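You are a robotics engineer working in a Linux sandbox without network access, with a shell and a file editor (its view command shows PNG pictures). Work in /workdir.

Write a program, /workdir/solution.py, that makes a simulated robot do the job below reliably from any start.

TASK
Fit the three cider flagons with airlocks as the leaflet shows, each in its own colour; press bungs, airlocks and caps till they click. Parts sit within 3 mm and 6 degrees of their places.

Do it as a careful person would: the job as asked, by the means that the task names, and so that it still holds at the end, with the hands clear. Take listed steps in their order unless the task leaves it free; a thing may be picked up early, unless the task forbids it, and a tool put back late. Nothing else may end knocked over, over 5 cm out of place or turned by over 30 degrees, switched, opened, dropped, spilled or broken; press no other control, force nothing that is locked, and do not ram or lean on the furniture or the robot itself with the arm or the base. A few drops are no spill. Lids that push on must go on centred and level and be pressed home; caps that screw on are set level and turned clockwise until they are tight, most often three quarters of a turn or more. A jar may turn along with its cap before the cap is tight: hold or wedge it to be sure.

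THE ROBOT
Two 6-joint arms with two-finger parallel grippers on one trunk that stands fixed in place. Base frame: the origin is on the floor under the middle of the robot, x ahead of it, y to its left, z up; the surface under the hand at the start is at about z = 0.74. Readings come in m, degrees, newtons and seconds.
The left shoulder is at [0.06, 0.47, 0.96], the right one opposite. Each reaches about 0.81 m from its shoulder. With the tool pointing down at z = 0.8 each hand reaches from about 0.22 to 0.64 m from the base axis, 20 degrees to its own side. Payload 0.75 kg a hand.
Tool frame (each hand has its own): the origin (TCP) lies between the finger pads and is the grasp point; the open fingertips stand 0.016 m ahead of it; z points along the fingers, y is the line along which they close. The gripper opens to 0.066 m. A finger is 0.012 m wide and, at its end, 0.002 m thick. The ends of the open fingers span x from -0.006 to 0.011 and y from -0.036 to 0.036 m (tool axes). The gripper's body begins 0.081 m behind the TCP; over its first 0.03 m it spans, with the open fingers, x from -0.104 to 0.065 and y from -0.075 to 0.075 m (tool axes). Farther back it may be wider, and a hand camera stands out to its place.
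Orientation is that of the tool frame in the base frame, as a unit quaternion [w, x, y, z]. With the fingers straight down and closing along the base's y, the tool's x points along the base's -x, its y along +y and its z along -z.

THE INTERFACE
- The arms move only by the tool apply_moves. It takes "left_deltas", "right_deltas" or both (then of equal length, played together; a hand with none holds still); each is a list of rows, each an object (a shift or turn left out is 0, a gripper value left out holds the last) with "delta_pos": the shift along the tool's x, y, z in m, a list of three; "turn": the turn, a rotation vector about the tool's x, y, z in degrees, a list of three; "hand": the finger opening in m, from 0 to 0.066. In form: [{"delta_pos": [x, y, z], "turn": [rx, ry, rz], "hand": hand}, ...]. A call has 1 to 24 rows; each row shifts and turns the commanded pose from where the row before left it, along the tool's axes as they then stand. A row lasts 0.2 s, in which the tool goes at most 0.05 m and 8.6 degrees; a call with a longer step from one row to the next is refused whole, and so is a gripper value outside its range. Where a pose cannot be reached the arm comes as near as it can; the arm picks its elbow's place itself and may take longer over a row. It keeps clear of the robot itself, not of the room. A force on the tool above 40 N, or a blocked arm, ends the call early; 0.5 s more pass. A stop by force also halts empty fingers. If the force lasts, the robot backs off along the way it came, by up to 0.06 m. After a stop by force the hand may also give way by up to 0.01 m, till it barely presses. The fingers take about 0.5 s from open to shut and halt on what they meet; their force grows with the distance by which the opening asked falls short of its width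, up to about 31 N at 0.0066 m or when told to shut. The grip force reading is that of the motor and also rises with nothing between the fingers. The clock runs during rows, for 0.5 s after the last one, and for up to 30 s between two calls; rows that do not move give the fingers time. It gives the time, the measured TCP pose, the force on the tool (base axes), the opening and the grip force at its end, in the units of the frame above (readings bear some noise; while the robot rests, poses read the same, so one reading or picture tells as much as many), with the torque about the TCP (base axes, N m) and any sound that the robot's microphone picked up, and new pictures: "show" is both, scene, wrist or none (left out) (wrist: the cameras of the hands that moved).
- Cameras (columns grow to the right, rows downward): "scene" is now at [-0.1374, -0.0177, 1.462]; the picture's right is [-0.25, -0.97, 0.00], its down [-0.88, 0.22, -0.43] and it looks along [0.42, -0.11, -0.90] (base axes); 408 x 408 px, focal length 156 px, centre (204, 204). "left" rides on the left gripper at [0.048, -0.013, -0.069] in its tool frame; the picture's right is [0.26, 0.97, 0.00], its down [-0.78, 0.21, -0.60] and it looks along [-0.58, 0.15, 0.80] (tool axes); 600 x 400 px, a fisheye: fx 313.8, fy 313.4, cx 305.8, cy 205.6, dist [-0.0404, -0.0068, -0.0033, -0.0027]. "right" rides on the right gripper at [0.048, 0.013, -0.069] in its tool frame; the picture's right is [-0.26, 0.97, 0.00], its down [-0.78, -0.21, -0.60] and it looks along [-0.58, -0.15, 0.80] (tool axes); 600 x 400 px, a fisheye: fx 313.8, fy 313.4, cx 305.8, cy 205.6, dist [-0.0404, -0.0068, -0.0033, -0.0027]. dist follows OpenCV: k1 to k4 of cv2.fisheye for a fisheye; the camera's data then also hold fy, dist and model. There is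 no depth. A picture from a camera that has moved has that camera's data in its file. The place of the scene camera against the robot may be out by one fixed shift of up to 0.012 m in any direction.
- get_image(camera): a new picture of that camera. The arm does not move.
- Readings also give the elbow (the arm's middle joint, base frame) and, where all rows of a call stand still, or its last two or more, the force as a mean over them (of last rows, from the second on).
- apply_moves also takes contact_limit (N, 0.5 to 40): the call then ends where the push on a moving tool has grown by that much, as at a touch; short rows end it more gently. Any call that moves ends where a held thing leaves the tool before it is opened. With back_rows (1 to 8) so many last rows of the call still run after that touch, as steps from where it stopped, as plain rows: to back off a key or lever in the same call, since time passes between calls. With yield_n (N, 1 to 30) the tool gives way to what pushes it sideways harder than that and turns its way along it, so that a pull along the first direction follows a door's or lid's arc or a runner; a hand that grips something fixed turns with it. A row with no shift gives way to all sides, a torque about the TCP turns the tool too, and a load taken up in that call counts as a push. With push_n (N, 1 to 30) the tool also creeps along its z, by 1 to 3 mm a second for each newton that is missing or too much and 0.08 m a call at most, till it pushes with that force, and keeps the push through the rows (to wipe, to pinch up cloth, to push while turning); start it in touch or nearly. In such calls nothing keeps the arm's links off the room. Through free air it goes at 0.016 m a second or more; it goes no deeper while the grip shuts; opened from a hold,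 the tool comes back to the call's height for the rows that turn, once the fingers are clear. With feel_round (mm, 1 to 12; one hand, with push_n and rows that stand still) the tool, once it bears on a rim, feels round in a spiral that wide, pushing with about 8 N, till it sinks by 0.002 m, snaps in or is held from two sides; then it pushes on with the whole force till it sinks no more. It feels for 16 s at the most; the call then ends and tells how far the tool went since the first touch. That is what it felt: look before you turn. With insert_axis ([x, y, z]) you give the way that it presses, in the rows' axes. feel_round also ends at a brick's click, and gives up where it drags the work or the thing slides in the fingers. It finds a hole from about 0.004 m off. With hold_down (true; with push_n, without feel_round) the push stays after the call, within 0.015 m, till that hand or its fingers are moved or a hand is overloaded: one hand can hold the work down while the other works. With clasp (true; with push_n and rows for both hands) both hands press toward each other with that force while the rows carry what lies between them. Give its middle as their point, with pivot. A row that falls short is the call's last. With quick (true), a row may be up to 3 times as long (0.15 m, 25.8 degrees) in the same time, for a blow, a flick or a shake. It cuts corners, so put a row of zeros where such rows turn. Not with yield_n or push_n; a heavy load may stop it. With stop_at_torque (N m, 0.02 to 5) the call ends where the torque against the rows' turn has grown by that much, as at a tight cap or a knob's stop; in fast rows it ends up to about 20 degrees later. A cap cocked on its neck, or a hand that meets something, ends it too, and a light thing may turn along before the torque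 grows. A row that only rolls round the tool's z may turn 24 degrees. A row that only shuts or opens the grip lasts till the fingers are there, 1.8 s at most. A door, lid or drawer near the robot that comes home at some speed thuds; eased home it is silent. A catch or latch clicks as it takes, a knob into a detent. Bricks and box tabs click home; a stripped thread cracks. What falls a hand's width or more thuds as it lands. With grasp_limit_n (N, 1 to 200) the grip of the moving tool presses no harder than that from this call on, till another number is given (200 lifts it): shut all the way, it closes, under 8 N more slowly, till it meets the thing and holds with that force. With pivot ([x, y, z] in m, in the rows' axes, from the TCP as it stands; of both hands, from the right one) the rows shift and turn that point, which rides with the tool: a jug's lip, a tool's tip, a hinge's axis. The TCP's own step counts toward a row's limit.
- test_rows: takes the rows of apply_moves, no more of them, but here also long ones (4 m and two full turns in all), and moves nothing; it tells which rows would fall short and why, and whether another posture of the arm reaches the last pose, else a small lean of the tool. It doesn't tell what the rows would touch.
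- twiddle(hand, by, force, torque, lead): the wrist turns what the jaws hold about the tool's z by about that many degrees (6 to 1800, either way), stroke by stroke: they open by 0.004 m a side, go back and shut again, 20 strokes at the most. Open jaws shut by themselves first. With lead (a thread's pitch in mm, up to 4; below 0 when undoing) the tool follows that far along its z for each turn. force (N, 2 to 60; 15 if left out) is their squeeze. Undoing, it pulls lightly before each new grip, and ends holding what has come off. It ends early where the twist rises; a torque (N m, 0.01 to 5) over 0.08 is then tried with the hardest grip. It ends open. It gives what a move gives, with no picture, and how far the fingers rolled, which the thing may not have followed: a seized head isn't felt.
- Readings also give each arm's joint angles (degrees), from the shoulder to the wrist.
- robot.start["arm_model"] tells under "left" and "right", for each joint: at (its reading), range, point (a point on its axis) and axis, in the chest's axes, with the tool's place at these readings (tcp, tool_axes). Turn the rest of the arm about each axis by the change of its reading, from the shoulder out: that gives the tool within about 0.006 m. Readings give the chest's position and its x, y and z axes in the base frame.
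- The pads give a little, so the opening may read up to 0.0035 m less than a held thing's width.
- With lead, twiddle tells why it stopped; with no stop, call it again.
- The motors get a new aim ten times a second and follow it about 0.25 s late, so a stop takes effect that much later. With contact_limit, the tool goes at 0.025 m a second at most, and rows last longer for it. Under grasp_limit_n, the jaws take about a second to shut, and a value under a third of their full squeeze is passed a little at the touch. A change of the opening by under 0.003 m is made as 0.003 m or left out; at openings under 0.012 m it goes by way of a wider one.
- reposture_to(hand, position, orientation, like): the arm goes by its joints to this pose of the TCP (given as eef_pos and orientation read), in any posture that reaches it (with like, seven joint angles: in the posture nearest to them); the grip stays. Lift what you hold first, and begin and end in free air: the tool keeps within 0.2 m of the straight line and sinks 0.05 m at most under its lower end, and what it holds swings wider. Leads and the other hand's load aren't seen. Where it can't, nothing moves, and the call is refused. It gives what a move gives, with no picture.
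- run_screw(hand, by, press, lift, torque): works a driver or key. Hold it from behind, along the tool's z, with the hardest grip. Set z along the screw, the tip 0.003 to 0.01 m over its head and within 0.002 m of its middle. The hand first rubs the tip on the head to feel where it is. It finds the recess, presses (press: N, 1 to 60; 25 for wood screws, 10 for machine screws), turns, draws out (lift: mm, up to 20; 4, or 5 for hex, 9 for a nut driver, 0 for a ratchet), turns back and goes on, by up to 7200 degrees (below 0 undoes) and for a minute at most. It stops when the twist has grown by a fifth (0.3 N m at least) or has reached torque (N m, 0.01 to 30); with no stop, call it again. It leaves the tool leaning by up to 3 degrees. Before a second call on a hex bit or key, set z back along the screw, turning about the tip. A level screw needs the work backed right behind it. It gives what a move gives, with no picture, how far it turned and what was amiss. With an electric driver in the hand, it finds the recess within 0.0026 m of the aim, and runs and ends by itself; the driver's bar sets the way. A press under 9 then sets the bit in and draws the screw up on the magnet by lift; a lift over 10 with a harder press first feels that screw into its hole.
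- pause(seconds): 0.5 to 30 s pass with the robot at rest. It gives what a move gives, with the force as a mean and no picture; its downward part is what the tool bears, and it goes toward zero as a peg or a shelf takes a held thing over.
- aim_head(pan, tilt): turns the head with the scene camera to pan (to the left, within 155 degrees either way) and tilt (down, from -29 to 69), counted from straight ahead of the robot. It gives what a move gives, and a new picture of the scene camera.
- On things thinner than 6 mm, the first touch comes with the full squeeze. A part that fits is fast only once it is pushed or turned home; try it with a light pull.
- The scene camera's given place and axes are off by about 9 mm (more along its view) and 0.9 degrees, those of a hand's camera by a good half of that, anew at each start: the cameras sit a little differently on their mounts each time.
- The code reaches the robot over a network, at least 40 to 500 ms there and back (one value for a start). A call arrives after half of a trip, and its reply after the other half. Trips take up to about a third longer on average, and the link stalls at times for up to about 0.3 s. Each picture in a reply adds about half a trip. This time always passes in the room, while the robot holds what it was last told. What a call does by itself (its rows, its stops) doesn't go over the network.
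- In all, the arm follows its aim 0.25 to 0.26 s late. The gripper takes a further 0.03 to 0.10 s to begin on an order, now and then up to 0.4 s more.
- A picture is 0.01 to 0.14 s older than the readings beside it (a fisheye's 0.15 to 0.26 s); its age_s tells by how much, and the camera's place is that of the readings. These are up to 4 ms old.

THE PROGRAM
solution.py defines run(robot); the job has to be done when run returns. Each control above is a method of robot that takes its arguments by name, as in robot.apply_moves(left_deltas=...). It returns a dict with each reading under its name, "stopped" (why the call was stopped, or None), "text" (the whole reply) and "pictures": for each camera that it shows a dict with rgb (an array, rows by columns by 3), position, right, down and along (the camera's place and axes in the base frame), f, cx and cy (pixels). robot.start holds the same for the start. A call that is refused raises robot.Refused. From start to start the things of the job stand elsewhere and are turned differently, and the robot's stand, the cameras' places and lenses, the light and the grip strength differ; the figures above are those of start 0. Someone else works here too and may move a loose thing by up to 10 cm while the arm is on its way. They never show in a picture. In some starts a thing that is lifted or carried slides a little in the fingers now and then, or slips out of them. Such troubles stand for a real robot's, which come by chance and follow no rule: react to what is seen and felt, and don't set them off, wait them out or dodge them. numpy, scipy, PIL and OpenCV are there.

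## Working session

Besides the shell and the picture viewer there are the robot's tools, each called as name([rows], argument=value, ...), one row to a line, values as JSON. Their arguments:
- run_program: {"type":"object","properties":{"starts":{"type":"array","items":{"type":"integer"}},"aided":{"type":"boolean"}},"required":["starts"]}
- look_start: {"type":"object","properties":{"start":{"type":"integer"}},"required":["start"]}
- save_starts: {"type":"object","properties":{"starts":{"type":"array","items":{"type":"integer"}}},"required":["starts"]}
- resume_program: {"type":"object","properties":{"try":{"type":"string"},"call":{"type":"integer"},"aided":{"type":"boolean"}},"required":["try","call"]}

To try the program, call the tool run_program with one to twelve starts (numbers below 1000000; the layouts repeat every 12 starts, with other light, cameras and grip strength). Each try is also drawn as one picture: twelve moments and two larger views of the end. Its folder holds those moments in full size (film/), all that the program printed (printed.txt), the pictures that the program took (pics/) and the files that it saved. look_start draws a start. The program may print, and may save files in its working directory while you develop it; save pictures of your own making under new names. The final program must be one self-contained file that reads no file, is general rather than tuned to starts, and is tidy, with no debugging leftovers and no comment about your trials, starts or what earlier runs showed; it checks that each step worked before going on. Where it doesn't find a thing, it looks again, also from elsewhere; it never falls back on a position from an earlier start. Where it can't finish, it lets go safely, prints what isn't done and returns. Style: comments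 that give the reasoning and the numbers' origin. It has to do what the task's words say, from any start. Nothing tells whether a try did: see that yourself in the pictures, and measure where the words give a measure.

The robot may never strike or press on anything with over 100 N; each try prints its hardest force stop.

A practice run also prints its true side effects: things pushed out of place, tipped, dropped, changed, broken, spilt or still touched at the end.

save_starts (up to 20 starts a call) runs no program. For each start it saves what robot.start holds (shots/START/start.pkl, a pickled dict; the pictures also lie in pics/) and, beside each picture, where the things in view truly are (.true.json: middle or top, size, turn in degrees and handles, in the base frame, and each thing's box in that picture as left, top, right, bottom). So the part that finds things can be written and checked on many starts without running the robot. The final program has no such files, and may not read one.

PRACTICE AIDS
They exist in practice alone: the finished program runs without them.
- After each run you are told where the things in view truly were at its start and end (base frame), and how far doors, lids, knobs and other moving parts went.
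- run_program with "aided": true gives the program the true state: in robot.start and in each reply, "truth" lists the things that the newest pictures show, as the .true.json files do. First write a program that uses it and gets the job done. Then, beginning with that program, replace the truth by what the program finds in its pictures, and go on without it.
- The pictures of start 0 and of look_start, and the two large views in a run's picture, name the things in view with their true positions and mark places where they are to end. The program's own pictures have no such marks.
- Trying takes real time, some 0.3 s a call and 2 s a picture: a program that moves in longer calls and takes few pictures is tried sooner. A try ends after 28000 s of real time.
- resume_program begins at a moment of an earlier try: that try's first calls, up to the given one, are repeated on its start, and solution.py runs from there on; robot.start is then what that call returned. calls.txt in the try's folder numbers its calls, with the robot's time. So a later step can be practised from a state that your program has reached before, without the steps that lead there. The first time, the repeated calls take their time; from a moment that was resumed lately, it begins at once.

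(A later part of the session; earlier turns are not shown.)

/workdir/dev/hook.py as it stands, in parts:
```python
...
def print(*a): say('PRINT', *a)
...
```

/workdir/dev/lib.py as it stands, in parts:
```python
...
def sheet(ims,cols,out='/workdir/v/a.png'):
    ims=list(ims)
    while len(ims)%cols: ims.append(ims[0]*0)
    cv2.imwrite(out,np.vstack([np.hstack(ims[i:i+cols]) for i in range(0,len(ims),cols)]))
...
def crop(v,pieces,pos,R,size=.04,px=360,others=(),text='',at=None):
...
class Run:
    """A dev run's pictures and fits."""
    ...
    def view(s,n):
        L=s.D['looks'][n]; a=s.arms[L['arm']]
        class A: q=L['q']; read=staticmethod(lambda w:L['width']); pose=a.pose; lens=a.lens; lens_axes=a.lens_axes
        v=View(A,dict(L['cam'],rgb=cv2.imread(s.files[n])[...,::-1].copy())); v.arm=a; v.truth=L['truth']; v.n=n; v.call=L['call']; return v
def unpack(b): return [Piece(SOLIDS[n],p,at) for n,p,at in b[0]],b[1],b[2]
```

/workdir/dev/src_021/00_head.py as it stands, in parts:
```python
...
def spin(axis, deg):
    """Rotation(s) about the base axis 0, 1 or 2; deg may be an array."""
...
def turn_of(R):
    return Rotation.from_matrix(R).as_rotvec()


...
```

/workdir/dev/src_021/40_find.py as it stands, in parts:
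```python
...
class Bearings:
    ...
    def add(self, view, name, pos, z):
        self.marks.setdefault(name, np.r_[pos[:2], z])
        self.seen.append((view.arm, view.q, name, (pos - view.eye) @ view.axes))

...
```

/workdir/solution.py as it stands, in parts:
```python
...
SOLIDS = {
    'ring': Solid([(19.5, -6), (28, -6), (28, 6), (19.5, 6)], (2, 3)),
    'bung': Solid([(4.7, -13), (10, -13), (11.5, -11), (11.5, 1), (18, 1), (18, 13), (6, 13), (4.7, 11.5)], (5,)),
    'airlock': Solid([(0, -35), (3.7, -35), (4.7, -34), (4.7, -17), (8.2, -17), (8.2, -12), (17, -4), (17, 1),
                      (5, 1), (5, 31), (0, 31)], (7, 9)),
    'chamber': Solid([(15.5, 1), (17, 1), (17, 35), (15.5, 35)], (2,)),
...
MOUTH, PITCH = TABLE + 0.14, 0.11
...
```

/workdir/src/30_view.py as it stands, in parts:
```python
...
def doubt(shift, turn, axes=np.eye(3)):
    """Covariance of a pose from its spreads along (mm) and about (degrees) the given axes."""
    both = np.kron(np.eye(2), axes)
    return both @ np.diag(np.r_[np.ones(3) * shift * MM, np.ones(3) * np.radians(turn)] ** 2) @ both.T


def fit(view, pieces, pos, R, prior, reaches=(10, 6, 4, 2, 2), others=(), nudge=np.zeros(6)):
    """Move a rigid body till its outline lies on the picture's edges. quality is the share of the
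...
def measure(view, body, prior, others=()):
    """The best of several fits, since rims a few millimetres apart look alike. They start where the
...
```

View /workdir/v/a.png

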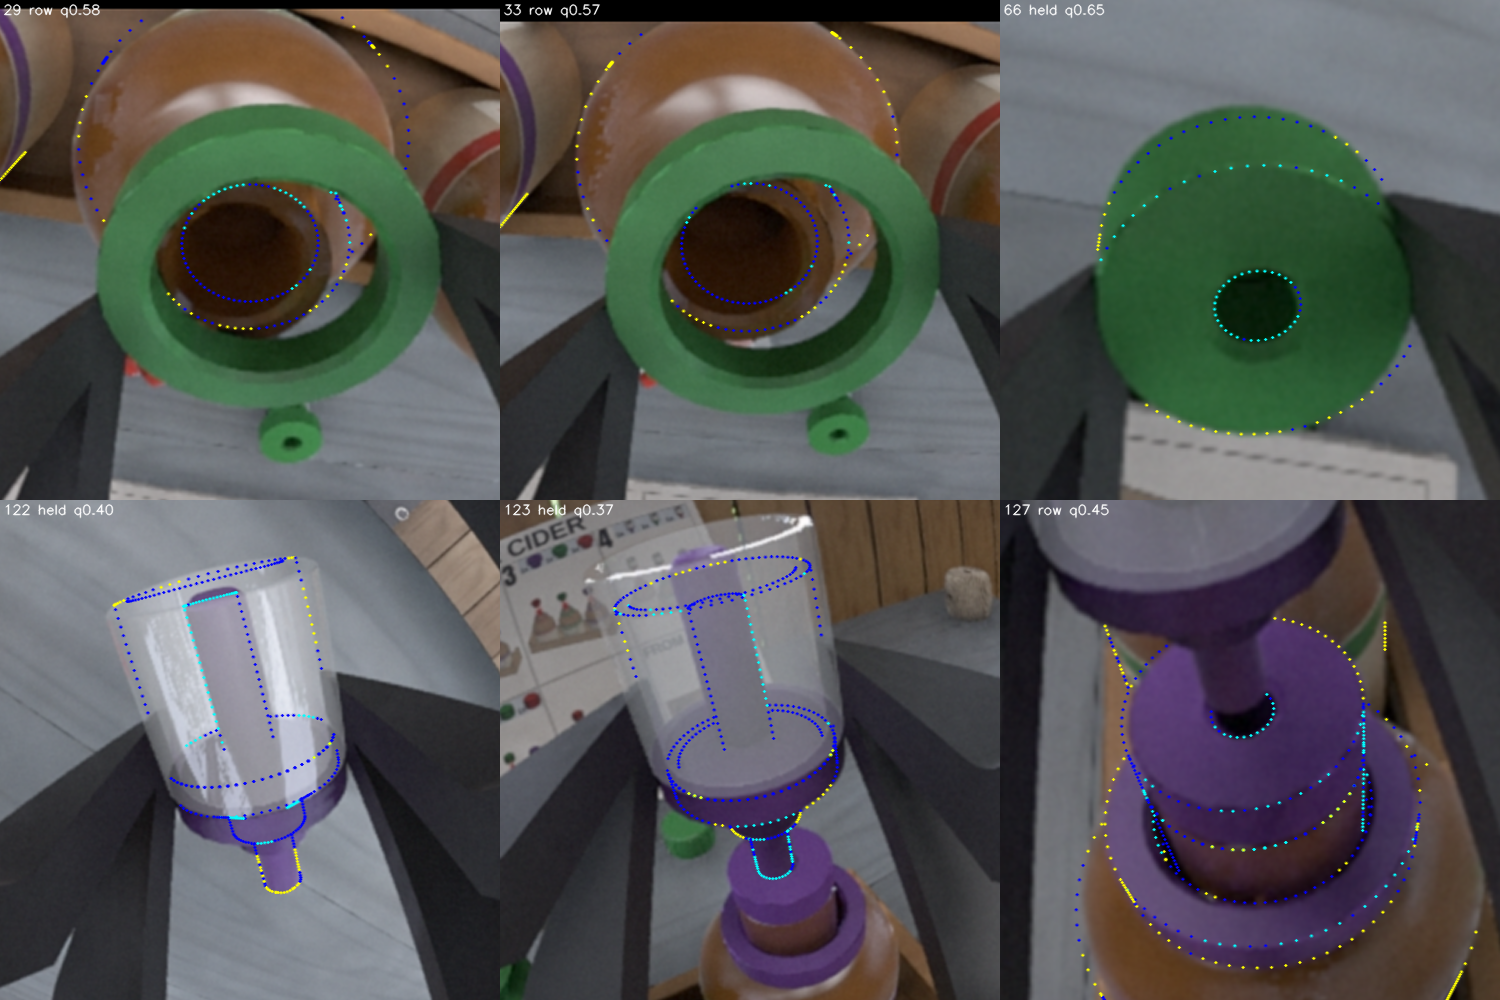

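```bash
cd /workdir; cat > dev/r5.py <<'EOF'
from lib import *
R=Run('021_start0'); v=R.view(66); f=[f for f in R.fits if f['n']==66][0]; b=unpack(f['body']); ims=[]
pos,Rm=b[1:]
ims.append(crop(v,None,pos,Rm,.026,500)); ims.append(crop(v,b[0],pos,Rm,.026,500))
for rs in ((6,),(6,4),(6,4,3,2,2),(2,2,2)):
    g=fit(v,*b,f['prior'],rs); ims.append(crop(v,b[0],g.pos,g.R,.026,500,text='%s q%.2f %s'%(rs,g.quality,(g.pos-pos)*1000),at=pos))
sheet(ims,3)
EOF
python dev/r5.py
```

```text
(no output)
```

View /workdir/v/a.png

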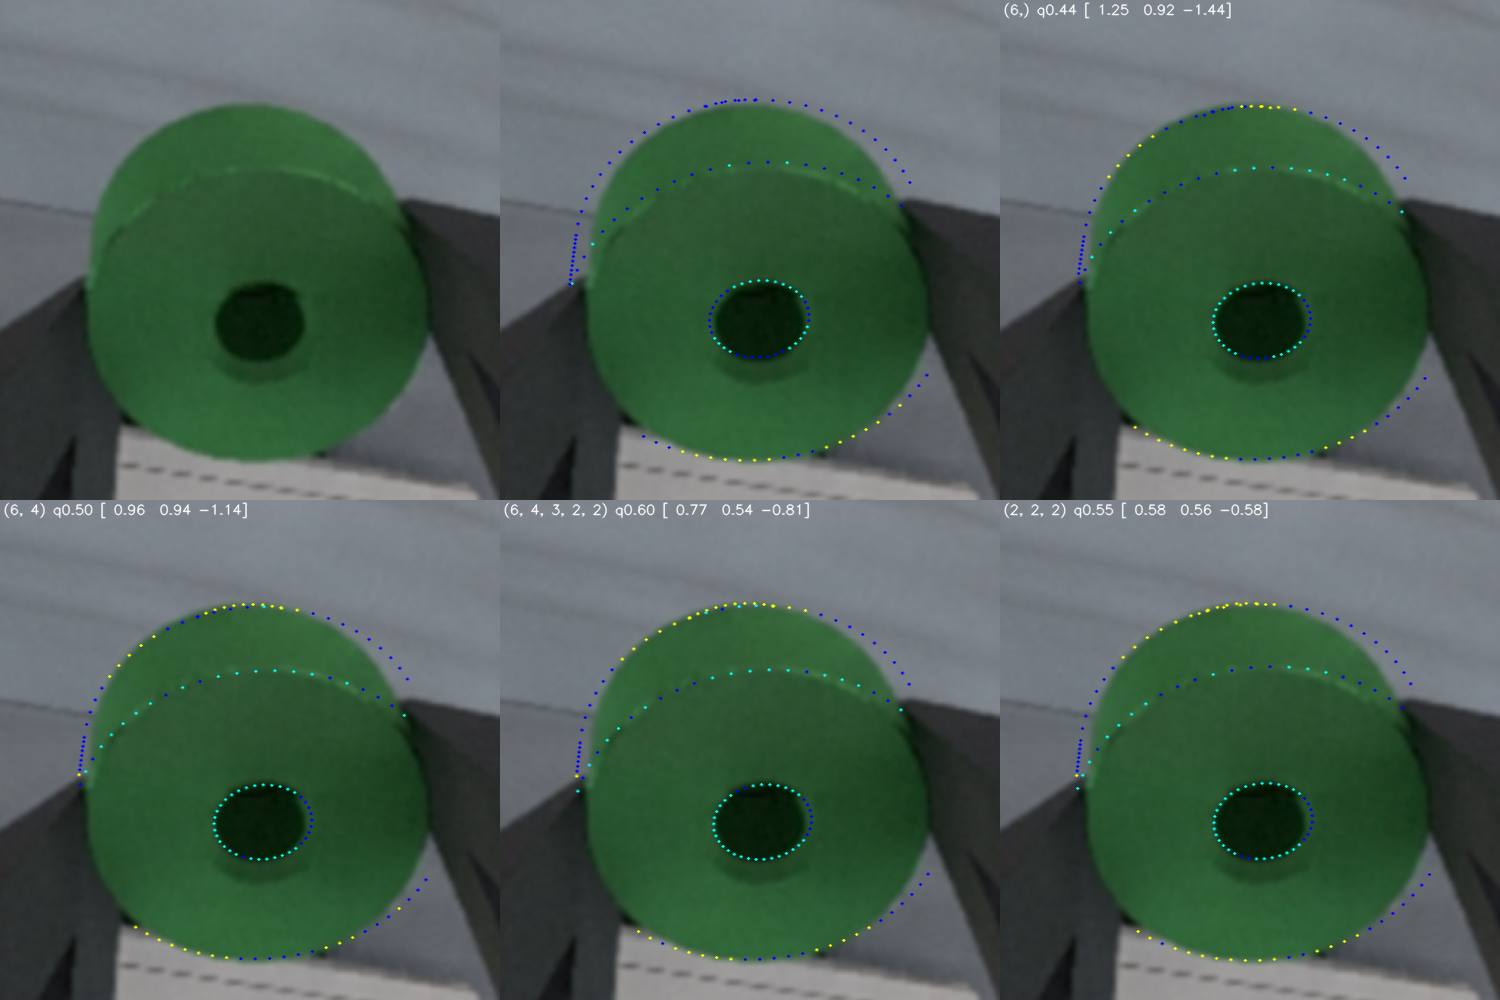

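```bash
cd /workdir; cat > dev/r6.py <<'EOF'
from lib import *
for rn in sys.argv[1].split(','):
  R=Run(rn); seen=set()
  for f in R.fits:
    if f['who']!='see_held' or f['n'] in seen or f['body'][0][0][0] not in sys.argv[2]: continue
    seen.add(f['n']); v=R.view(f['n']); b=unpack(f['body']); g=measure(v,b,f['prior'],[unpack(o) for o in f['others']]); c=R.D['calls'][v.call-1]
    print(f['n'],f['body'][0][0][:2],'w %.1f'%(v.width*1000),'F',c[v.arm.name+'_grasp_force'],'q %.2f'%g.quality,end=' | ')
  print()
EOF
python dev/r6.py 021_start0,021_start8 bung; python dev/r6.py 021_start8 ring,cap;  grep -n "grip [1-9]" runs/021_start8/log.txt | awk '{print $3,$4}' | tr '\n' ';'
```

```text
66 ('bung', 'green') w 30.5 F 17.8 q 0.60 | 67 ('bung', 'green') w 30.5 F 17.8 q 0.70 | 68 ('bung', 'green') w 34.4 F 18.8 q 0.93 | 69 ('bung', 'green') w 34.4 F 19.4 q 0.89 | 70 ('bung', 'green') w 34.2 F 18.7 q 0.89 | 71 ('bung', 'green') w 34.2 F 18.8 q 0.85 | 72 ('bung', 'green') w 34.2 F 19.3 q 0.92 | 73 ('bung', 'green') w 34.2 F 18.9 q 0.93 | 77 ('bung', 'purple') w 30.5 F 16.0 q 0.54 | 78 ('bung', 'purple') w 30.5 F 16.7 q 0.56 | 79 ('bung', 'purple') w 34.2 F 19.1 q 0.95 | 80 ('bung', 'purple') w 34.2 F 19.1 q 0.84 | 84 ('bung', 'red') w 30.5 F 16.9 q 0.51 | 85 ('bung', 'red') w 30.2 F 17.4 q 0.66 | 86 ('bung', 'red') w 34.2 F 19.6 q 0.91 | 87 ('bung', 'red') w 34.2 F 20.0 q 0.82 | 88 ('bung', 'red') w 34.2 F 19.3 q 0.91 | 
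44 ('bung', 'green') w 30.4 F 17.3 q 0.58 | 45 ('bung', 'green') w 30.4 F 17.7 q 0.58 | 46 ('bung', 'green') w 34.2 F 20.8 q 0.92 | 47 ('bung', 'green') w 34.2 F 20.6 q 0.86 | 48 ('bung', 'green') w 34.2 F 20.8 q 0.87 | 49 ('bung', 'green') w 34.2 F 20.4 q 0.92 | 50 ('bung', 'green') w 34.2 F 20.0 q 0.91 | 51 ('bung', 'green') w 34.2 F 20.8 q 0.89 | 52 ('bung', 'green') w 34.2 F 19.8 q 0.89 | 53 ('bung', 'green') w 34.2 F 20.1 q 0.93 | 54 ('bung', 'green') w 34.2 F 19.8 q 0.92 | 55 ('bung', 'green') w 34.2 F 20.0 q 0.89 | 56 ('bung', 'green') w 34.2 F 20.3 q 0.84 | 59 ('bung', 'green') w 30.7 F 17.7 q 0.57 | 60 ('bung', 'green') w 30.7 F 17.5 q 0.59 | 61 ('bung', 'green') w 34.5 F 20.6 q 0.84 | 62 ('bung', 'green') w 34.2 F 19.9 q 0.90 | 63 ('bung', 'green') w 34.2 F 19.5 q 0.86 | 64 ('bung', 'green') w 34.2 F 19.5 q 0.84 | 65 ('bung', 'green') w 34.2 F 19.1 q 0.87 | 66 ('bung', 'green') w 34.2 F 20.0 q 0.85 | 67 ('bung', 'green') w 34.2 F 19.5 q 0.84 | 68 ('bung', 'green') w 34.2 F 20.0 q 0.84 | 69 ('bung', 'green') w 34.2 F 19.9 q 0.85 | 70 ('bung', 'green') w 34.2 F 19.0 q 0.85 | 71 ('bung', 'green') w 34.2 F 20.1 q 0.88 | 74 ('bung', 'green') w 30.2 F 17.9 q 0.54 | 75 ('bung', 'green') w 30.2 F 17.8 q 0.48 | 76 ('bung', 'green') w 30.2 F 18.0 q 0.67 | 77 ('bung', 'green') w 34.2 F 20.7 q 0.89 | 78 ('bung', 'green') w 34.2 F 20.8 q 0.95 | 79 ('bung', 'green') w 34.2 F 21.1 q 0.89 | 83 ('bung', 'purple') w 31.0 F 17.5 q 0.56 | 84 ('bung', 'purple') w 31.0 F 17.8 q 0.60 | 85 ('bung', 'purple') w 35.1 F 20.7 q 0.87 | 86 ('bung', 'purple') w 35.1 F 21.5 q 0.87 | 87 ('bung', 'purple') w 35.1 F 21.3 q 0.84 | 91 ('bung', 'red') w 30.2 F 17.6 q 0.58 | 92 ('bung', 'red') w 30.2 F 18.0 q 0.64 | 93 ('bung', 'red') w 34.2 F 21.0 q 0.84 | 94 ('bung', 'red') w 34.2 F 20.5 q 0.65 |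 
20 ('ring', 'green') w 54.8 F 18.8 q 0.94 | 21 ('ring', 'green') w 54.8 F 18.7 q 0.92 | 22 ('ring', 'green') w 54.8 F 18.7 q 0.91 | 23 ('ring', 'green') w 54.8 F 18.3 q 0.81 | 27 ('ring', 'purple') w 53.1 F 19.0 q 0.95 | 28 ('ring', 'purple') w 53.1 F 18.7 q 0.92 | 29 ('ring', 'purple') w 53.1 F 18.2 q 0.89 | 30 ('ring', 'purple') w 53.1 F 19.1 q 0.71 | 34 ('ring', 'red') w 55.1 F 18.6 q 0.98 | 35 ('ring', 'red') w 55.1 F 18.3 q 0.95 | 36 ('ring', 'red') w 55.1 F 18.8 q 0.94 | 37 ('ring', 'red') w 55.1 F 18.7 q 0.78 | 38 ('ring', 'red') w 55.1 F 18.8 q 0.90 | 39 ('ring', 'red') w 55.1 F 19.2 q 0.85 | 40 ('ring', 'red') w 55.1 F 19.0 q 0.81 | 196 ('cap', 'green') w 40.0 F 19.5 q 0.88 | 197 ('cap', 'green') w 40.0 F 19.3 q 0.78 | 198 ('cap', 'green') w 40.0 F 19.4 q 0.79 | 199 ('cap', 'green') w 40.0 F 19.3 q 0.79 | 203 ('cap', 'purple') w 39.7 F 19.5 q 0.90 | 204 ('cap', 'purple') w 39.7 F 19.2 q 0.91 | 205 ('cap', 'purple') w 39.7 F 19.3 q 0.91 | 206 ('cap', 'purple') w 39.7 F 19.1 q 0.88 | 210 ('cap', 'red') w 40.0 F 19.1 q 0.83 | 211 ('cap', 'red') w 40.0 F 18.8 q 0.81 | 212 ('cap', 'red') w 40.0 F 18.7 q 0.81 | 213 ('cap', 'red') w 40.0 F 19.4 q 0.79 | 
54.8 18.6;53.1 18.6;55.1 19.2;30.4 17.1;30.7 17.6;30.2 17.6;31.3 18.0;30.4 18.4;32.5 33.3;32.8 33.4;32.8 33.2;20.9 19.2;21.2 18.6;20.9 18.5;40.0 19.2;39.7 19.5;40.0 18.9;
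```

```bash
cd /workdir; cat > dev/r7.py <<'EOF'
from lib import *
for rn in sys.argv[1].split(','):
  R=Run(rn); seen=set()
  for f in R.fits:
    if f['who']!='see_row' or f['n'] in seen or not int(sys.argv[2])<=f['n']<=int(sys.argv[3]): continue
    seen.add(f['n']); v=R.view(f['n']); b=unpack(f['body']); oth=[unpack(o) for o in f['others']]
    oth=[(o[0],*(lambda g:(g.pos,g.R))(measure(v,o,doubt(2,4)))) for o in oth]
    t=[t for t in v.truth if 'carrier' in t['name']][0]; Rt=spin(2,t['yaw']+90); c=np.r_[t['centre'][:2],MOUTH]+Rt@-b[0][1].at
    g=measure(v,(b[0],c+[-.001,-.001,.003],Rt),doubt(3,1.5),oth); g=fit(v,b[0],g.pos,g.R,doubt(3,2),(4,3,2,2),oth)
    own=[p if abs(p.at[1])<.01 and p.solid is not SOLIDS['ring'] else p._replace(paint=None) for p in b[0]]
    h=fit(v,own,g.pos,g.R,doubt(3,2),(4,3,2,2),oth)
    print(f['n'],f['others'][0][0][0][0],'q %.2f'%g.quality,(g.pos-c)*1000,np.degrees(turn_of(g.R@Rt.T)),'| own q %.2f'%h.quality,(h.pos-c)*1000,np.degrees(turn_of(h.R@Rt.T))[:2],'sd',np.sqrt(np.diag(h.spread))[:3]*1000)
EOF
python dev/r7.py 021_start0 20 196 | sed 's/  */ /g'
```

```text
21 ring q 0.80 [-0.69 -1.99 4.27] [ 0.05 -0.02 -0.48] | own q 0.79 [-0.75 -1.94 4.35] [-0.42 -0.45] sd [0.19 0.13 0.31]
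22 ring q 0.78 [ 0.57 -1.83 3.01] [-1.37 0.62 -0.55] | own q 0.76 [ 0.18 -1.89 3.23] [-0.91 0.47] sd [0.36 0.25 0.2 ]
23 ring q 0.78 [-0.27 -1.96 3.97] [ 0.45 0.41 -0.36] | own q 0.85 [-0.22 -1.96 3.95] [0.29 0.41] sd [0.1 0.08 0.06]
24 ring q 0.83 [-0.49 -1.57 4.28] [ 0.19 0.33 -0.25] | own q 0.92 [-0.56 -1.49 4.4 ] [0.14 0.5 ] sd [0.19 0.14 0.3 ]
28 ring q 0.87 [ 0.15 -2.06 3.96] [-0.08 0.27 -0.2 ] | own q 0.91 [-0.08 -2.12 4.33] [-0.06 0.09] sd [0.25 0.13 0.35]
29 ring q 0.84 [ 0.23 -1.79 4.07] [-0.03 0.21 -0.19] | own q 0.81 [ 0.31 -1.73 3.97] [-0.09 0.25] sd [0.13 0.09 0.21]
30 ring q 0.80 [ 0.12 -1.96 3.84] [ 0.02 0.19 -0.16] | own q 0.83 [ 0.17 -1.91 3.75] [-0.04 0.22] sd [0.13 0.09 0.2 ]
31 ring q 0.86 [ 0.18 -2.12 3.56] [-0.01 0.24 -0.29] | own q 0.92 [-0.02 -2.11 3.86] [-0.06 0.08] sd [0.19 0.11 0.29]
32 ring q 0.84 [ 0.19 -1.9 3.68] [-0.07 0.19 -0.27] | own q 0.86 [ 0.13 -1.94 3.75] [0.01 0.15] sd [0.14 0.08 0.22]
33 ring q 0.83 [ 0.43 -1.83 3.16] [ 0.05 0.22 -0.32] | own q 0.84 [ 0.44 -1.81 3.13] [0.06 0.2 ] sd [0.15 0.08 0.2 ]
34 ring q 0.86 [ 0.28 -2.31 3.52] [-0.05 0.27 -0.26] | own q 0.89 [ 0. -2.31 4. ] [-0.03 -0.01] sd [0.19 0.12 0.3 ]
35 ring q 0.88 [ 0.37 -2.03 3.33] [-0.23 0.2 -0.22] | own q 0.96 [ 0.46 -1.96 3.21] [-0.3 0.38] sd [0.1 0.07 0.16]
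36 ring q 0.88 [ 0.45 -1.85 3.13] [-0.19 0.27 -0.28] | own q 0.93 [ 0.54 -1.81 3.03] [-0.18 0.54] sd [0.09 0.07 0.15]
37 ring q 0.86 [ 0.23 -2.18 3.71] [-0.03 0.25 -0.24] | own q 0.88 [ 0.06 -2.2 4.01] [-0.09 0.15] sd [0.16 0.11 0.26]
38 ring q 0.89 [ 0.17 -2. 3.54] [-0.12 0.33 -0.23] | own q 0.93 [ 0.27 -1.94 3.32] [-0.23 0.43] sd [0.1 0.07 0.17]
39 ring q 0.81 [ 0.53 -1.76 3.44] [-0.12 0.27 -0.24] | own q 0.92 [ 0.57 -1.72 3.36] [-0.16 0.31] sd [0.06 0.05 0.08]
40 ring q 0.90 [ 0.38 -2.08 4.1 ] [ 0.04 0.09 -0.26] | own q 0.96 [ 0.31 -2.06 4.19] [-0.09 0.08] sd [0.1 0.07 0.24]
46 ring q 0.81 [-0.73 -3.12 5.36] [ 0.22 -0.55 -0.18] | own q 0.96 [-0.58 -2.87 4.84] [-0.1 -0.44] sd [0.18 0.15 0.27]
47 ring q 0.85 [-0.62 -3.01 4.85] [ 0.35 -0.43 -0.19] | own q 0.94 [-0.02 -2.59 4.03] [-0.1 0.21] sd [0.14 0.08 0.17]
48 ring q 0.83 [ 0.19 -2.4 3.84] [-0.05 0.03 -0.21] | own q 0.86 [ 0.23 -2.38 3.8 ] [-0.08 0.08] sd [0.07 0.04 0.07]
49 ring q 0.84 [-0.28 -2.83 5.18] [ 0.06 -0.09 -0.3 ] | own q 0.95 [ 0.11 -2.64 4.24] [-0.3 0.1] sd [0.11 0.06 0.23]
53 ring q 0.93 [-0.73 -2.99 4.89] [ 0.28 -0.48 -0.23] | own q 0.90 [-0.55 -2.8 4.48] [ 0.07 -0.29] sd [0.21 0.17 0.31]
54 ring q 0.96 [-0.35 -2.26 3.88] [-0.11 -0. -0.1 ] | own q 0.93 [-0.25 -2.21 3.79] [-0.2 0.12] sd [0.19 0.12 0.2 ]
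55 ring q 0.83 [ 0.03 -2.11 4. ] [-0.16 0.08 -0.2 ] | own q 0.84 [ 0.02 -2.12 4.02] [-0.15 0.07] sd [0.09 0.06 0.09]
56 ring q 0.89 [-0.12 -2.72 4.94] [ 0.01 -0.07 -0.21] | own q 0.95 [ 0.09 -2.56 4.33] [-0.22 0.22] sd [0.1 0.08 0.23]
60 ring q 0.83 [-0. -1.25 3.38] [-0.09 0.2 -0.18] | own q 0.88 [-0.38 -1.59 4.24] [ 0.06 -0.12] sd [0.19 0.17 0.29]
61 ring q 0.78 [ 0.39 -1.28 3.85] [-0.07 0.22 -0.24] | own q 0.92 [ 0.33 -1.31 3.91] [-0.05 0.16] sd [0.25 0.15 0.26]
62 ring q 0.74 [ 0.61 -0.84 3.09] [-0.06 0.79 -0.45] | own q 0.82 [-0.04 -1.25 3.7 ] [0.06 0.14] sd [0.08 0.07 0.09]
63 ring q 0.87 [ 0.15 -1.57 4.83] [-0.22 0.41 -0.6 ] | own q 0.94 [-0.02 -1.69 5.43] [-0.25 0.28] sd [0.1 0.09 0.25]
67 bung q 0.70 [-0.19 -2.01 4.42] [ 0.02 0.23 -0.29] | own q 0.87 [-0.2 -1.98 4.64] [-0.14 0.19] sd [0.13 0.1 0.4 ]
68 bung q 0.65 [-0.36 -1.7 4.29] [ 0.16 0.11 -0.22] | own q 0.91 [-0.48 -1.62 4.56] [-0.01 -0.09] sd [0.13 0.1 0.32]
69 bung q 0.68 [-0.16 -1.9 4.89] [ 0.12 -0.14 -0.23] | own q 0.87 [-0.12 -1.82 4.83] [-0.05 -0.22] sd [0.12 0.07 0.31]
70 bung q 0.64 [-0.1 -2.11 4.25] [ 0.11 0.04 -0.25] | own q 0.84 [ 0.15 -1.84 4.38] [-0.2 0.06] sd [0.14 0.1 0.33]
71 bung q 0.72 [-0.2 -1.89 4.49] [ 0.05 0.19 -0.27] | own q 0.93 [-0.19 -1.88 4.62] [-0.14 0.29] sd [0.14 0.08 0.31]
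72 bung q 0.67 [-0.35 -1.72 4.6 ] [ 0.06 -0.05 -0.18] | own q 0.91 [-0.3 -1.65 4.72] [-0.1 -0.2] sd [0.15 0.09 0.34]
73 bung q 0.58 [-0.74 -0.28 5.34] [-0.72 -0.1 -0.45] | own q 0.90 [ 0.11 -1.36 4.67] [-0.35 0.09] sd [0.15 0.1 0.36]
74 bung q 0.71 [-0.47 -0.25 4.61] [-0.85 0.1 -0.46] | own q 0.92 [-0.01 -1.47 5.23] [-0.32 0.06] sd [0.16 0.12 0.45]
78 bung q 0.80 [-1.94 -1.55 5.74] [-1.71 3.48 -0.01] | own q 0.96 [-0.95 -2.62 3.97] [-0.58 0.7 ] sd [0.22 0.23 0.38]
79 bung q 0.56 [-1.39 -1.81 5.24] [-0.36 2.81 0.01] | own q 0.69 [-0.61 -2.07 4.6 ] [-1.47 2.41] sd [0.19 0.18 0.22]
80 bung q 0.62 [-2.05 -2.83 4.62] [-0.66 -0.53 0. ] | own q 0.49 [-0.51 -4.17 3.35] [-1.3 -1.05] sd [0.19 0.19 0.2 ]
81 bung q 0.73 [-0.18 -3.01 4.79] [ 0.02 0.02 -0.14] | own q 0.92 [ 0.07 -2.7 5.09] [-0.26 0.1 ] sd [0.22 0.15 0.43]
85 bung q 0.73 [-0. -1.23 3.82] [ 0.01 0.25 -0.27] | own q 0.90 [-0.26 -1.36 4.82] [-0.05 0.07] sd [0.13 0.09 0.45]
86 bung q 0.66 [-0.65 0.2 3.97] [-1.24 -0.52 -0.48] | own q 0.86 [-0.03 -1.27 4.3 ] [-0.19 0.17] sd [0.13 0.13 0.36]
87 bung q 0.61 [-0.64 0.51 3.06] [-1.13 -0.49 -0.63] | own q 0.53 [-1. -0.55 4.33] [-0.92 -0.71] sd [0.13 0.14 0.29]
88 bung q 0.64 [-0.35 0.45 3.07] [-0.8 -0.32 -0.7 ] | own q 0.81 [ 0.21 -0.82 4.46] [-0.36 0.07] sd [0.14 0.12 0.28]
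89 bung q 0.69 [-0.78 0.2 3.96] [-1.02 -0.4 -0.33] | own q 0.84 [-0.02 -0.79 4.88] [-0.51 0.16] sd [0.15 0.15 0.42]
108 airlock q 0.75 [-2.52 -0.89 2.96] [-0.07 -0.16 -0.02] | own q 0.84 [-1.51 -0.92 1.7 ] [ 0.35 -0.1 ] sd [0.35 0.07 0.47]
109 airlock q 0.66 [-1.87 -1.17 2.09] [2.61 0.58 3.35] | own q 0.80 [-1.73 -1.47 1.93] [ 0.38 -0.09] sd [0.18 0.07 0.24]
110 airlock q 0.66 [-1.22 -1.4 1.46] [ 0.59 1.25 -1.6 ] | own q 0.79 [-1.1 -1.39 1.37] [0.22 0.49] sd [0.13 0.06 0.23]
111 airlock q 0.71 [-1.1 -0.92 1.73] [ 2.03 1.29 -2.8 ] | own q 0.79 [-0.62 -1.15 1.22] [ 0.94 -0.27] sd [0.15 0.07 0.22]
112 airlock q 0.68 [-1.24 -0.8 1.55] [ 2.27 1.53 -3.53] | own q 0.69 [-0.57 -1.05 1.03] [ 1.15 -0.59] sd [0.15 0.06 0.28]
113 airlock q 0.74 [-1.91 -1.07 2.31] [ 0.07 -0.05 -0.05] | own q 0.85 [-1.16 -1.1 1.51] [0.15 0.38] sd [0.27 0.07 0.37]
114 airlock q 0.69 [-1.07 -1.12 1.36] [ 2.12 1.65 -3.2 ] | own q 0.77 [-0.95 -1.36 1.31] [0.24 0.77] sd [0.14 0.06 0.23]
115 airlock q 0.67 [-0.96 -1.12 1.27] [ 2.23 1.86 -3.89] | own q 0.70 [-0.23 -1.27 0.86] [ 1.13 -0.52] sd [0.15 0.07 0.27]
116 airlock q 0.73 [-0.54 -1.8 4.6 ] [ 0. -0.06 -0.26] | own q 0.70 [-0.44 -1.78 4.93] [-0.15 -0.19] sd [0.16 0.13 0.83]
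123 airlock q 0.71 [-2.09 -1.08 1.7 ] [ 0.13 0. -0.42] | own q 0.84 [-1.84 -1.08 1.58] [0.12 0.14] sd [0.21 0.1 0.3 ]
124 airlock q 0.60 [-1.63 -1.48 1.34] [ 0.11 0.08 -0.15] | own q 0.77 [-1.5 -1.52 1.27] [0.23 0.23] sd [0.13 0.06 0.19]
125 airlock q 0.57 [-1.48 -1.64 0.32] [0.42 0.72 0.76] | own q 0.77 [-1.46 -1.64 0.29] [0.42 0.75] sd [0.11 0.06 0.2 ]
126 airlock q 0.60 [-1.43 -4.5 1.79] [ 0.02 0.01 -0.22] | own q 0.85 [-1.42 -3.78 0.9 ] [-0.64 0.04] sd [0.06 0.21 0.29]
127 airlock q 0.49 [-1.12 -4.75 1.41] [ 0.02 -0.05 -0.16] | own q 0.76 [-1.16 -4.5 1.09] [-0.16 -0.17] sd [0.05 0.13 0.19]
128 airlock q 0.52 [-0.73 -4.92 1.13] [ 0.09 0.04 -0.1 ] | own q 0.74 [-0.89 -4.32 0.81] [-0.3 -0.2] sd [0.05 0.13 0.22]
129 airlock q 0.54 [-1.13 -5.02 2.08] [-0.07 0.05 -0.23] | own q 0.83 [-1.06 -4.43 1.62] [-0.44 0.1 ] sd [0.06 0.23 0.35]
130 airlock q 0.54 [-0.95 -4.51 1.87] [-0.06 -0.13 -0.11] | own q 0.78 [-0.98 -4.12 1.11] [-0.55 -0.19] sd [0.05 0.12 0.21]
131 airlock q 0.50 [-0.99 -4.44 1.7 ] [-0.12 0.01 -0.2 ] | own q 0.80 [-1. -4.27 1.35] [-0.37 -0.03] sd [0.04 0.13 0.26]
132 airlock q 0.72 [-0.47 -3. 4.92] [ 0.05 0.02 -0.2 ] | own q 0.73 [-0.58 -2.86 4.94] [-0.2 -0.23] sd [0.14 0.11 0.62]
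148 airlock q 0.70 [-1.85 -1.48 3.44] [ 0.33 -0.14 -0. ] | own q 0.81 [-1.37 -1.48 2.85] [0.33 0.18] sd [0.28 0.16 0.51]
149 airlock q 0.70 [-0.99 -1.08 1.96] [1.93 1.08 0. ] | own q 0.75 [-0.42 -1.03 1.53] [ 1.12 -0.47] sd [0.13 0.08 0.22]
150 airlock q 0.55 [-1.12 -1.45 1.56] [ 0.25 0.19 -0. ] | own q 0.72 [-1.09 -1.48 1.56] [0.25 0.24] sd [0.14 0.08 0.25]
151 airlock q 0.62 [-0.36 -1.36 4.12] [-0.2 0.07 -0.31] | own q 0.69 [-0.59 -1.57 4.71] [-0.04 -0.19] sd [0.14 0.16 0.64]
155 bell q 0.72 [-0.51 -2.35 4.37] [-0.12 0.18 -0.22] | own q 0.69 [-0.47 -2.41 4.22] [-0.23 0.19] sd [0.13 0.08 0.45]
156 bell q 0.71 [-0.21 -1.96 4.38] [-0.08 0.21 -0.26] | own q 0.71 [-0.18 -2.04 4.23] [-0.22 0.26] sd [0.1 0.06 0.34]
157 bell q 0.71 [ 0. -1.81 4.66] [-0.02 0.12 -0.23] | own q 0.71 [ 0.07 -1.82 4.57] [-0.12 0.05] sd [0.09 0.05 0.29]
158 bell q 0.72 [ 0.06 -2.14 4.79] [-0.04 0.07 -0.2 ] | own q 0.63 [ 0.12 -2.21 4.87] [-0.09 -0.07] sd [0.15 0.08 0.39]
162 bell q 0.80 [-0.53 -2.57 4.69] [ 0.06 0.21 -0.09] | own q 0.71 [-0.51 -2.79 4.71] [-0.19 0.2 ] sd [0.28 0.12 0.5 ]
163 bell q 0.74 [-0.2 -2.53 4.77] [ 0.1 0.04 -0.18] | own q 0.61 [-0.33 -2.81 4.34] [-0.27 0.35] sd [0.15 0.07 0.31]
164 bell q 0.71 [-0.31 -2.75 4.79] [-0.07 0.16 -0.07] | own q 0.67 [-0.35 -2.85 4.7 ] [-0.28 0.23] sd [0.1 0.05 0.25]
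165 bell q 0.80 [-0.23 -2.85 5.14] [-0.03 0.07 -0.16] | own q 0.70 [-0.12 -3.07 5.09] [-0.3 -0.04] sd [0.28 0.13 0.46]
169 bell q 0.71 [-0.17 -1.6 4.56] [ 0.05 0.2 -0.19] | own q 0.70 [-0.18 -1.78 4.34] [-0.14 0.2 ] sd [0.11 0.08 0.43]
170 bell q 0.69 [ 0.1 -1.49 4.23] [-0.05 0.18 -0.3 ] | own q 0.66 [ 0.15 -1.54 4.12] [-0.17 0.17] sd [0.1 0.07 0.35]
171 bell q 0.71 [ 0.1 -1.17 4.21] [ 0.09 0.19 -0.23] | own q 0.67 [ 0.09 -1.26 4. ] [-0.06 0.25] sd [0.08 0.06 0.3 ]
172 bell q 0.67 [-0.15 -1.66 4.31] [-0. 0.11 -0.17] | own q 0.66 [-0.2 -1.77 4.71] [-0.05 0.07] sd [0.11 0.08 0.41]
176 cap q 0.69 [-0.48 -2.11 4.23] [-0.01 0.17 -0.1 ] | own q 0.76 [-0.64 -2.37 5.25] [-0.08 0.03] sd [0.1 0.06 0.43]
177 cap q 0.69 [-0.12 -1.77 4.54] [ 0.03 0.27 -0.29] | own q 0.73 [-0.27 -1.86 5.3 ] [-0.07 0.12] sd [0.1 0.06 0.42]
178 cap q 0.68 [-0.26 -2.07 4.53] [ 0.01 0.28 -0.22] | own q 0.68 [-0.39 -2.14 5.41] [0.01 0.06] sd [0.1 0.05 0.4 ]
179 cap q 0.71 [-0.09 -2.08 4.64] [ 0.02 0.31 -0.24] | own q 0.72 [ 0.1 -2.12 5.01] [0.02 0.04] sd [0.16 0.09 0.41]
180 cap q 0.71 [-0. -2.14 4.98] [-0.09 0.24 -0.21] | own q 0.68 [-0.22 -2.25 5.97] [-0.17 0.16] sd [0.12 0.06 0.42]
181 cap q 0.70 [-0.14 -1.99 5.03] [-0.07 0.23 -0.2 ] | own q 0.66 [-0.09 -1.95 5.44] [ 0.05 -0.05] sd [0.15 0.08 0.38]
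182 cap q 0.69 [-0.21 -2.07 4.03] [-0.09 0.27 -0.28] | own q 0.67 [-0.16 -2.26 4.66] [-0.13 -0.59] sd [0.19 0.14 0.87]
186 cap q 0.79 [-0.54 -3.26 5.31] [-0.21 0.01 -0.25] | own q 0.79 [-1.29 -4.16 5.61] [-0.82 0.47] sd [0.42 0.38 0.29]
187 cap q 0.74 [-0.35 -3.01 5.15] [-0.23 0.17 -0.17] | own q 0.61 [-0.38 -3.09 5.13] [-0.27 0.23] sd [0.17 0.14 0.34]
188 cap q 0.74 [-0.39 -2.86 4.98] [-0.19 0.1 -0.17] | own q 0.61 [-0.56 -2.99 4.83] [-0.49 0.45] sd [0.2 0.15 0.34]
189 cap q 0.71 [-0.54 -3.08 5.43] [-0.1 0.09 -0.19] | own q 0.69 [-0.43 -3.13 5.06] [-0.09 -0.24] sd [0.2 0.12 0.86]
193 cap q 0.78 [ 0.04 -1.2 4.59] [ 0.8 1.01 -0.57] | own q 0.75 [ 0.19 -1.32 4.51] [0.7 0.93] sd [0.29 0.19 0.41]
194 cap q 0.65 [-0.46 -1.44 5.27] [ 0.36 0.33 -0.19] | own q 0.57 [-0.48 -1.72 4.7 ] [-0.36 0.73] sd [0.19 0.1 0.36]
195 cap q 0.67 [-0.32 -1.52 4.91] [ 0.28 0.52 -0.21] | own q 0.60 [-0.21 -1.71 4.21] [-0.34 0.81] sd [0.17 0.09 0.35]
196 cap q 0.63 [-0.29 -1.38 3.68] [-0.25 -0.01 -0.08] | own q 0.62 [-0.3 -1.62 4.34] [-0.07 -0.12] sd [0.19 0.17 0.93]
```

```bash
cd /workdir; awk '$1>=178 && $1<=232' runs/021_start8/log.txt | sed 's/  */ /g' | cut -c1-130; awk '$1>=590 && $1<=603' runs/021_start0/log.txt | sed 's/  */ /g' | cut -c1-130
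```

```text
178 go z 932.3 miss [-1. 0.2 0.6] F [1.2 2. 4.8]
179 go z 925.3 miss [-0.6 -2.3 -0.4] F [-1.6 0.2 1.9]
180 go z 925.3 miss [-1.9 1. -0.1] F [-5.7 -4. 0.4]
181 go z 925.3 miss [-0.5 0.2 0.2] F [ 1.6 2.2 -1.6]
182 v46 see_held green bung q 0.79 n 123 moved [-0.3 0.7 0.3] 0.1° est-true [ 0.1 -4.9 3.4] ttilt 1
182 v46 see_row brown flagon q 0.41 n 341 moved [ 0.3 0.1 -0.9] 0.3° est-true [-7. -2.7 6. ] ttilt 0
183 go z 921.1 miss [-0.6 0.3 0.8] F [0.9 2.3 4.6]
184 go z 921.1 miss [-0.2 0.5 -1. ] F [-7.9 -5.3 -0.7]
185 go z 921.1 miss [ 0.3 -1. 0.6] F [ 5.1 2.5 -5.3]
186 go z 921.1 miss [0.7 1. 0.5] F [-0.9 -0.3 2.8]
187 go z 921.1 miss [-1.4 -0.5 -0.1] F [-1.7 -1.8 -2.9]
188 go z 917.1 miss [-0.3 0.3 -0.7] F [1.6 1.2 4.8]
189 go z 913.1 miss [ 0.6 -0.2 3. ] F [1.1 1.7 9. ]
190 v47 see_held green bung q 0.74 n 116 moved [-0.4 0.2 0.1] 2.2° est-true [ 0.6 -5.8 3. ] ttilt 1
190 v47 see_row brown flagon q 0.40 n 335 moved [ 0.2 -0. -0.2] 0.2° est-true [-6.8 -2.7 5.8] ttilt 0
190 PRINT fitting the green bung: the green bung did not go in
191 insert 1 clock 304.8
191 arrive right lean 28 roll -0 cost 0.7 q [ 40 13 109 -30 47 76] clock 304.8
193 v48 see_held green bung q 0.82 n 129 moved [-0.2 -0. 0.2] 0.5° est-true [-0.2 -5.5 3.9] ttilt 1
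193 v48 see_row brown flagon q 0.59 n 347 moved [0.6 1.8 6.9] 0.2° est-true [-6.2 -1. 6.9] ttilt 0
194 go z 931.5 miss [ 0.6 0.8 -0.9] F [2.1 1.5 3. ]
195 go z 924.5 miss [ 0.5 1. -1.4] F [1.2 1.7 5.2]
196 go z 924.5 miss [ 0. -0.9 -1.2] F [ 5.9 4. -3.6]
197 go z 924.5 miss [-0.9 0.5 -0.8] F [ 8.3 7.4 -1.1]
198 go z 924.5 miss [-0. 0.6 -0.3] F [ 1.1 1.3 -1. ]
199 v49 see_held green bung q 0.86 n 134 moved [ 0. -0.1 -0.1] 0.2° est-true [ 0.8 -5.4 3.6] ttilt 1
199 v49 see_row brown flagon q 0.47 n 340 moved [ 0.7 -0.5 -1. ] 0.2° est-true [-5.5 -1.4 5.9] ttilt 0
200 go z 920.6 miss [ 0. -0.4 -0. ] F [0.7 2.7 4. ]
201 go z 916.6 miss [-0.1 0.2 -0.4] F [0.8 1.3 5. ]
202 go z 912.6 miss [ 0.7 -0.2 3.1] F [-1. 0.1 11.3]
203 v50 see_held green bung q 0.75 n 115 moved [ 0.1 -0.2 -0.2] 2.0° est-true [ 1.4 -5.9 2.7] ttilt 1
203 v50 see_row brown flagon q 0.47 n 343 moved [ 0.9 -0.5 -0.6] 0.1° est-true [-4.7 -1.9 5.3] ttilt 0
203 PRINT fitting the green bung: the green bung did not go in
204 insert 1 clock 320.4
204 arrive right lean 31 roll -1 cost 0.8 q [ 41 14 109 -34 47 80] clock 320.4
206 v51 see_held green bung q 0.79 n 125 moved [-0.5 0.3 0.4] 0.5° est-true [ 0.5 -5.8 3.4] ttilt 0
206 v51 see_row brown flagon q 0.59 n 334 moved [-0.9 0.6 6.8] 0.2° est-true [-5.6 -1.3 6.8] ttilt 0
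207 go z 931.1 miss [-1.4 -0.1 -0.9] F [0.7 2. 4.1]
208 go z 924.1 miss [-0.5 -0.2 -1. ] F [1.4 1.7 5.2]
209 v52 see_held green bung q 0.76 n 119 moved [ 0. -0.2 -0.2] 0.3° est-true [-0.2 -5.8 3.4] ttilt 1
209 v52 see_row brown flagon q 0.49 n 368 moved [ 0.5 -0.4 -0.9] 0.4° est-true [-5.1 -1.7 5.9] ttilt 0
210 go z 920.3 miss [-1.2 0.5 -0.2] F [0.5 1.4 3.8]
211 go z 920.3 miss [0.4 0.6 0.4] F [-7.9 -6.4 -1. ]
212 go z 920.3 miss [-0.1 -0.5 -0. ] F [4.9 2.3 0.1]
213 go z 916.3 miss [-0.7 -0.9 -0.3] F [1.5 0.6 4.2]
214 go z 912.3 miss [-0.5 -1. 3.5] F [-8.2 -5.1 6.3]
215 go z 908.3 miss [ 1.4 -1.2 6.5] F [-1.4 -0.6 14. ]
216 v53 see_held green bung q 0.77 n 122 moved [-0.3 0.1 0.1] 4.4° est-true [ 0.5 -5.7 2.5] ttilt 3
216 v53 see_row brown flagon q 0.47 n 338 moved [ 0.1 -0. -0.2] 0.0° est-true [-4.9 -1.7 5.7] ttilt 0
216 PRINT fitting the green bung: the green bung did not go in
217 insert 1 clock 336.2
217 arrive right lean 36 roll -1 cost 1.3 q [ 43 13 112 -43 45 89] clock 336.2
219 v54 see_held green bung q 0.82 n 131 moved [-0.2 -0. 0.1] 0.4° est-true [ 0.9 -5.3 3.2] ttilt 1
219 v54 see_row brown flagon q 0.54 n 372 moved [ 1.4 -1.7 4.3] 0.3° est-true [-3.6 -3.3 4.3] ttilt 0
220 go z 928.1 miss [ 0.8 0.7 -1.5] F [-8. -5.7 1.4]
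221 go z 921.1 miss [-0.7 0.3 -2.2] F [1.6 1.8 4.3]
222 go z 921.1 miss [-0.1 1.2 0.3] F [ 0.7 0.6 -7. ]
223 go z 921.1 miss [-0.2 0.2 0.3] F [5. 3.6 0.7]
224 v55 see_held green bung q 0.77 n 127 moved [-0.5 0.5 0.3] 0.6° est-true [-0.3 -4.7 3.9] ttilt 1
224 v55 see_row brown flagon q 0.50 n 363 moved [ 0.7 -0.3 -0.3] 0.1° est-true [-2.9 -3.6 4.1] ttilt 0
225 go z 917.4 miss [-0.3 1.7 -1.1] F [-7.6 -6.9 0.6]
226 go z 917.4 miss [-0.2 0.1 0.6] F [ 9. 7.2 -2.9]
227 go z 913.4 miss [0.1 0.7 0.8] F [1.6 1.9 7.3]
228 go z 909.4 miss [1.5 0.4 3.3] F [1.6 0.7 8.3]
229 v56 see_held green bung q 0.76 n 121 moved [ 0.7 -0.5 -0.4] 0.6° est-true [ 0.5 -5.6 2.8] ttilt 1
229 v56 see_row brown flagon q 0.50 n 385 moved [ 0.3 -0.1 0.3] 0.4° est-true [-2.6 -3.7 4.4] ttilt 0
229 PRINT fitting the green bung: the green bung did not go in
230 put_down None clock 352.6
230 arrive right lean 35 roll -1 cost 0.1 q [ 68 56 63 -36 44 71] clock 352.6
232 go z 781.1 miss [ 0.4 -0.3 -4.8] F [ -6.7 -14.7 4.7]
590 go z 946.6 miss [4.1 0.1 4.3] F [-5.9 -3.8 4.1]
591 go z 939.6 miss [ 0.6 -1.5 3.2] F [4. 1.7 4.7]
592 go z 939.6 miss [ 0.6 -0.5 0.7] F [2.2 1.7 2.3]
593 v124 see_held purple airlock q 0.45 n 190 moved [-1.7 0.8 1.9] 2.1° est-true [-0.2 -1.5 -0.1] ttilt 2
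593 v124 see_held purple airlock q 0.45 n 193 moved [-1.6 0.8 1.9] 1.8° est-true [-0.1 -1.5 -0.1] ttilt 2
593 v124 see_row brown flagon q 0.54 n 226 moved [ 0.1 -0.2 0.3] 0.6° est-true [-1.9 -1.7 1.5] ttilt 0
594 go z 935.1 miss [4.2 0.8 3.1] F [-3.5 -2.4 -2.6]
595 go z 935.1 miss [ 0.1 -0.7 0.2] F [4. 1.6 0. ]
596 go z 935.1 miss [-0.1 0.1 0.7] F [ 2.8 5.1 -3.4]
597 go z 935.1 miss [-0.1 -0.5 0.8] F [-5.1 -2.2 5.6]
598 go z 935.1 miss [1. 0.6 0.3] F [-3.3 -3.3 0.5]
599 go z 931.1 miss [0.7 0.6 2.3] F [-0.4 0.9 4.5]
600 go z 927.1 miss [0.8 0.2 2.3] F [ 0.3 -2.6 10.2]
601 go z 922.1 miss [2. 0.3 6. ] F [-2.9 -7. 11.9]
602 v125 see_held purple airlock q 0.59 n 280 moved [-1.2 0.4 1.8] 3.6° est-true [-1.9 -1.5 1.8] ttilt 3
602 v125 see_held purple airlock q 0.52 n 195 moved [-1.1 0.3 1.2] 0.7° est-true [-1.9 -1.6 1.1] ttilt 3
602 v125 see_row brown flagon q 0.45 n 194 moved [-0.5 -0.1 0.1] 0.1° est-true [-2.4 -1.7 1.6] ttilt 0
602 PRINT fitting the purple airlock: the purple airlock did not go in
603 insert 0 clock 936.8
603 arrive right lean -91 roll 2 cost 0.8 q [-22 35 117 68 99 26] clock 936.8
```

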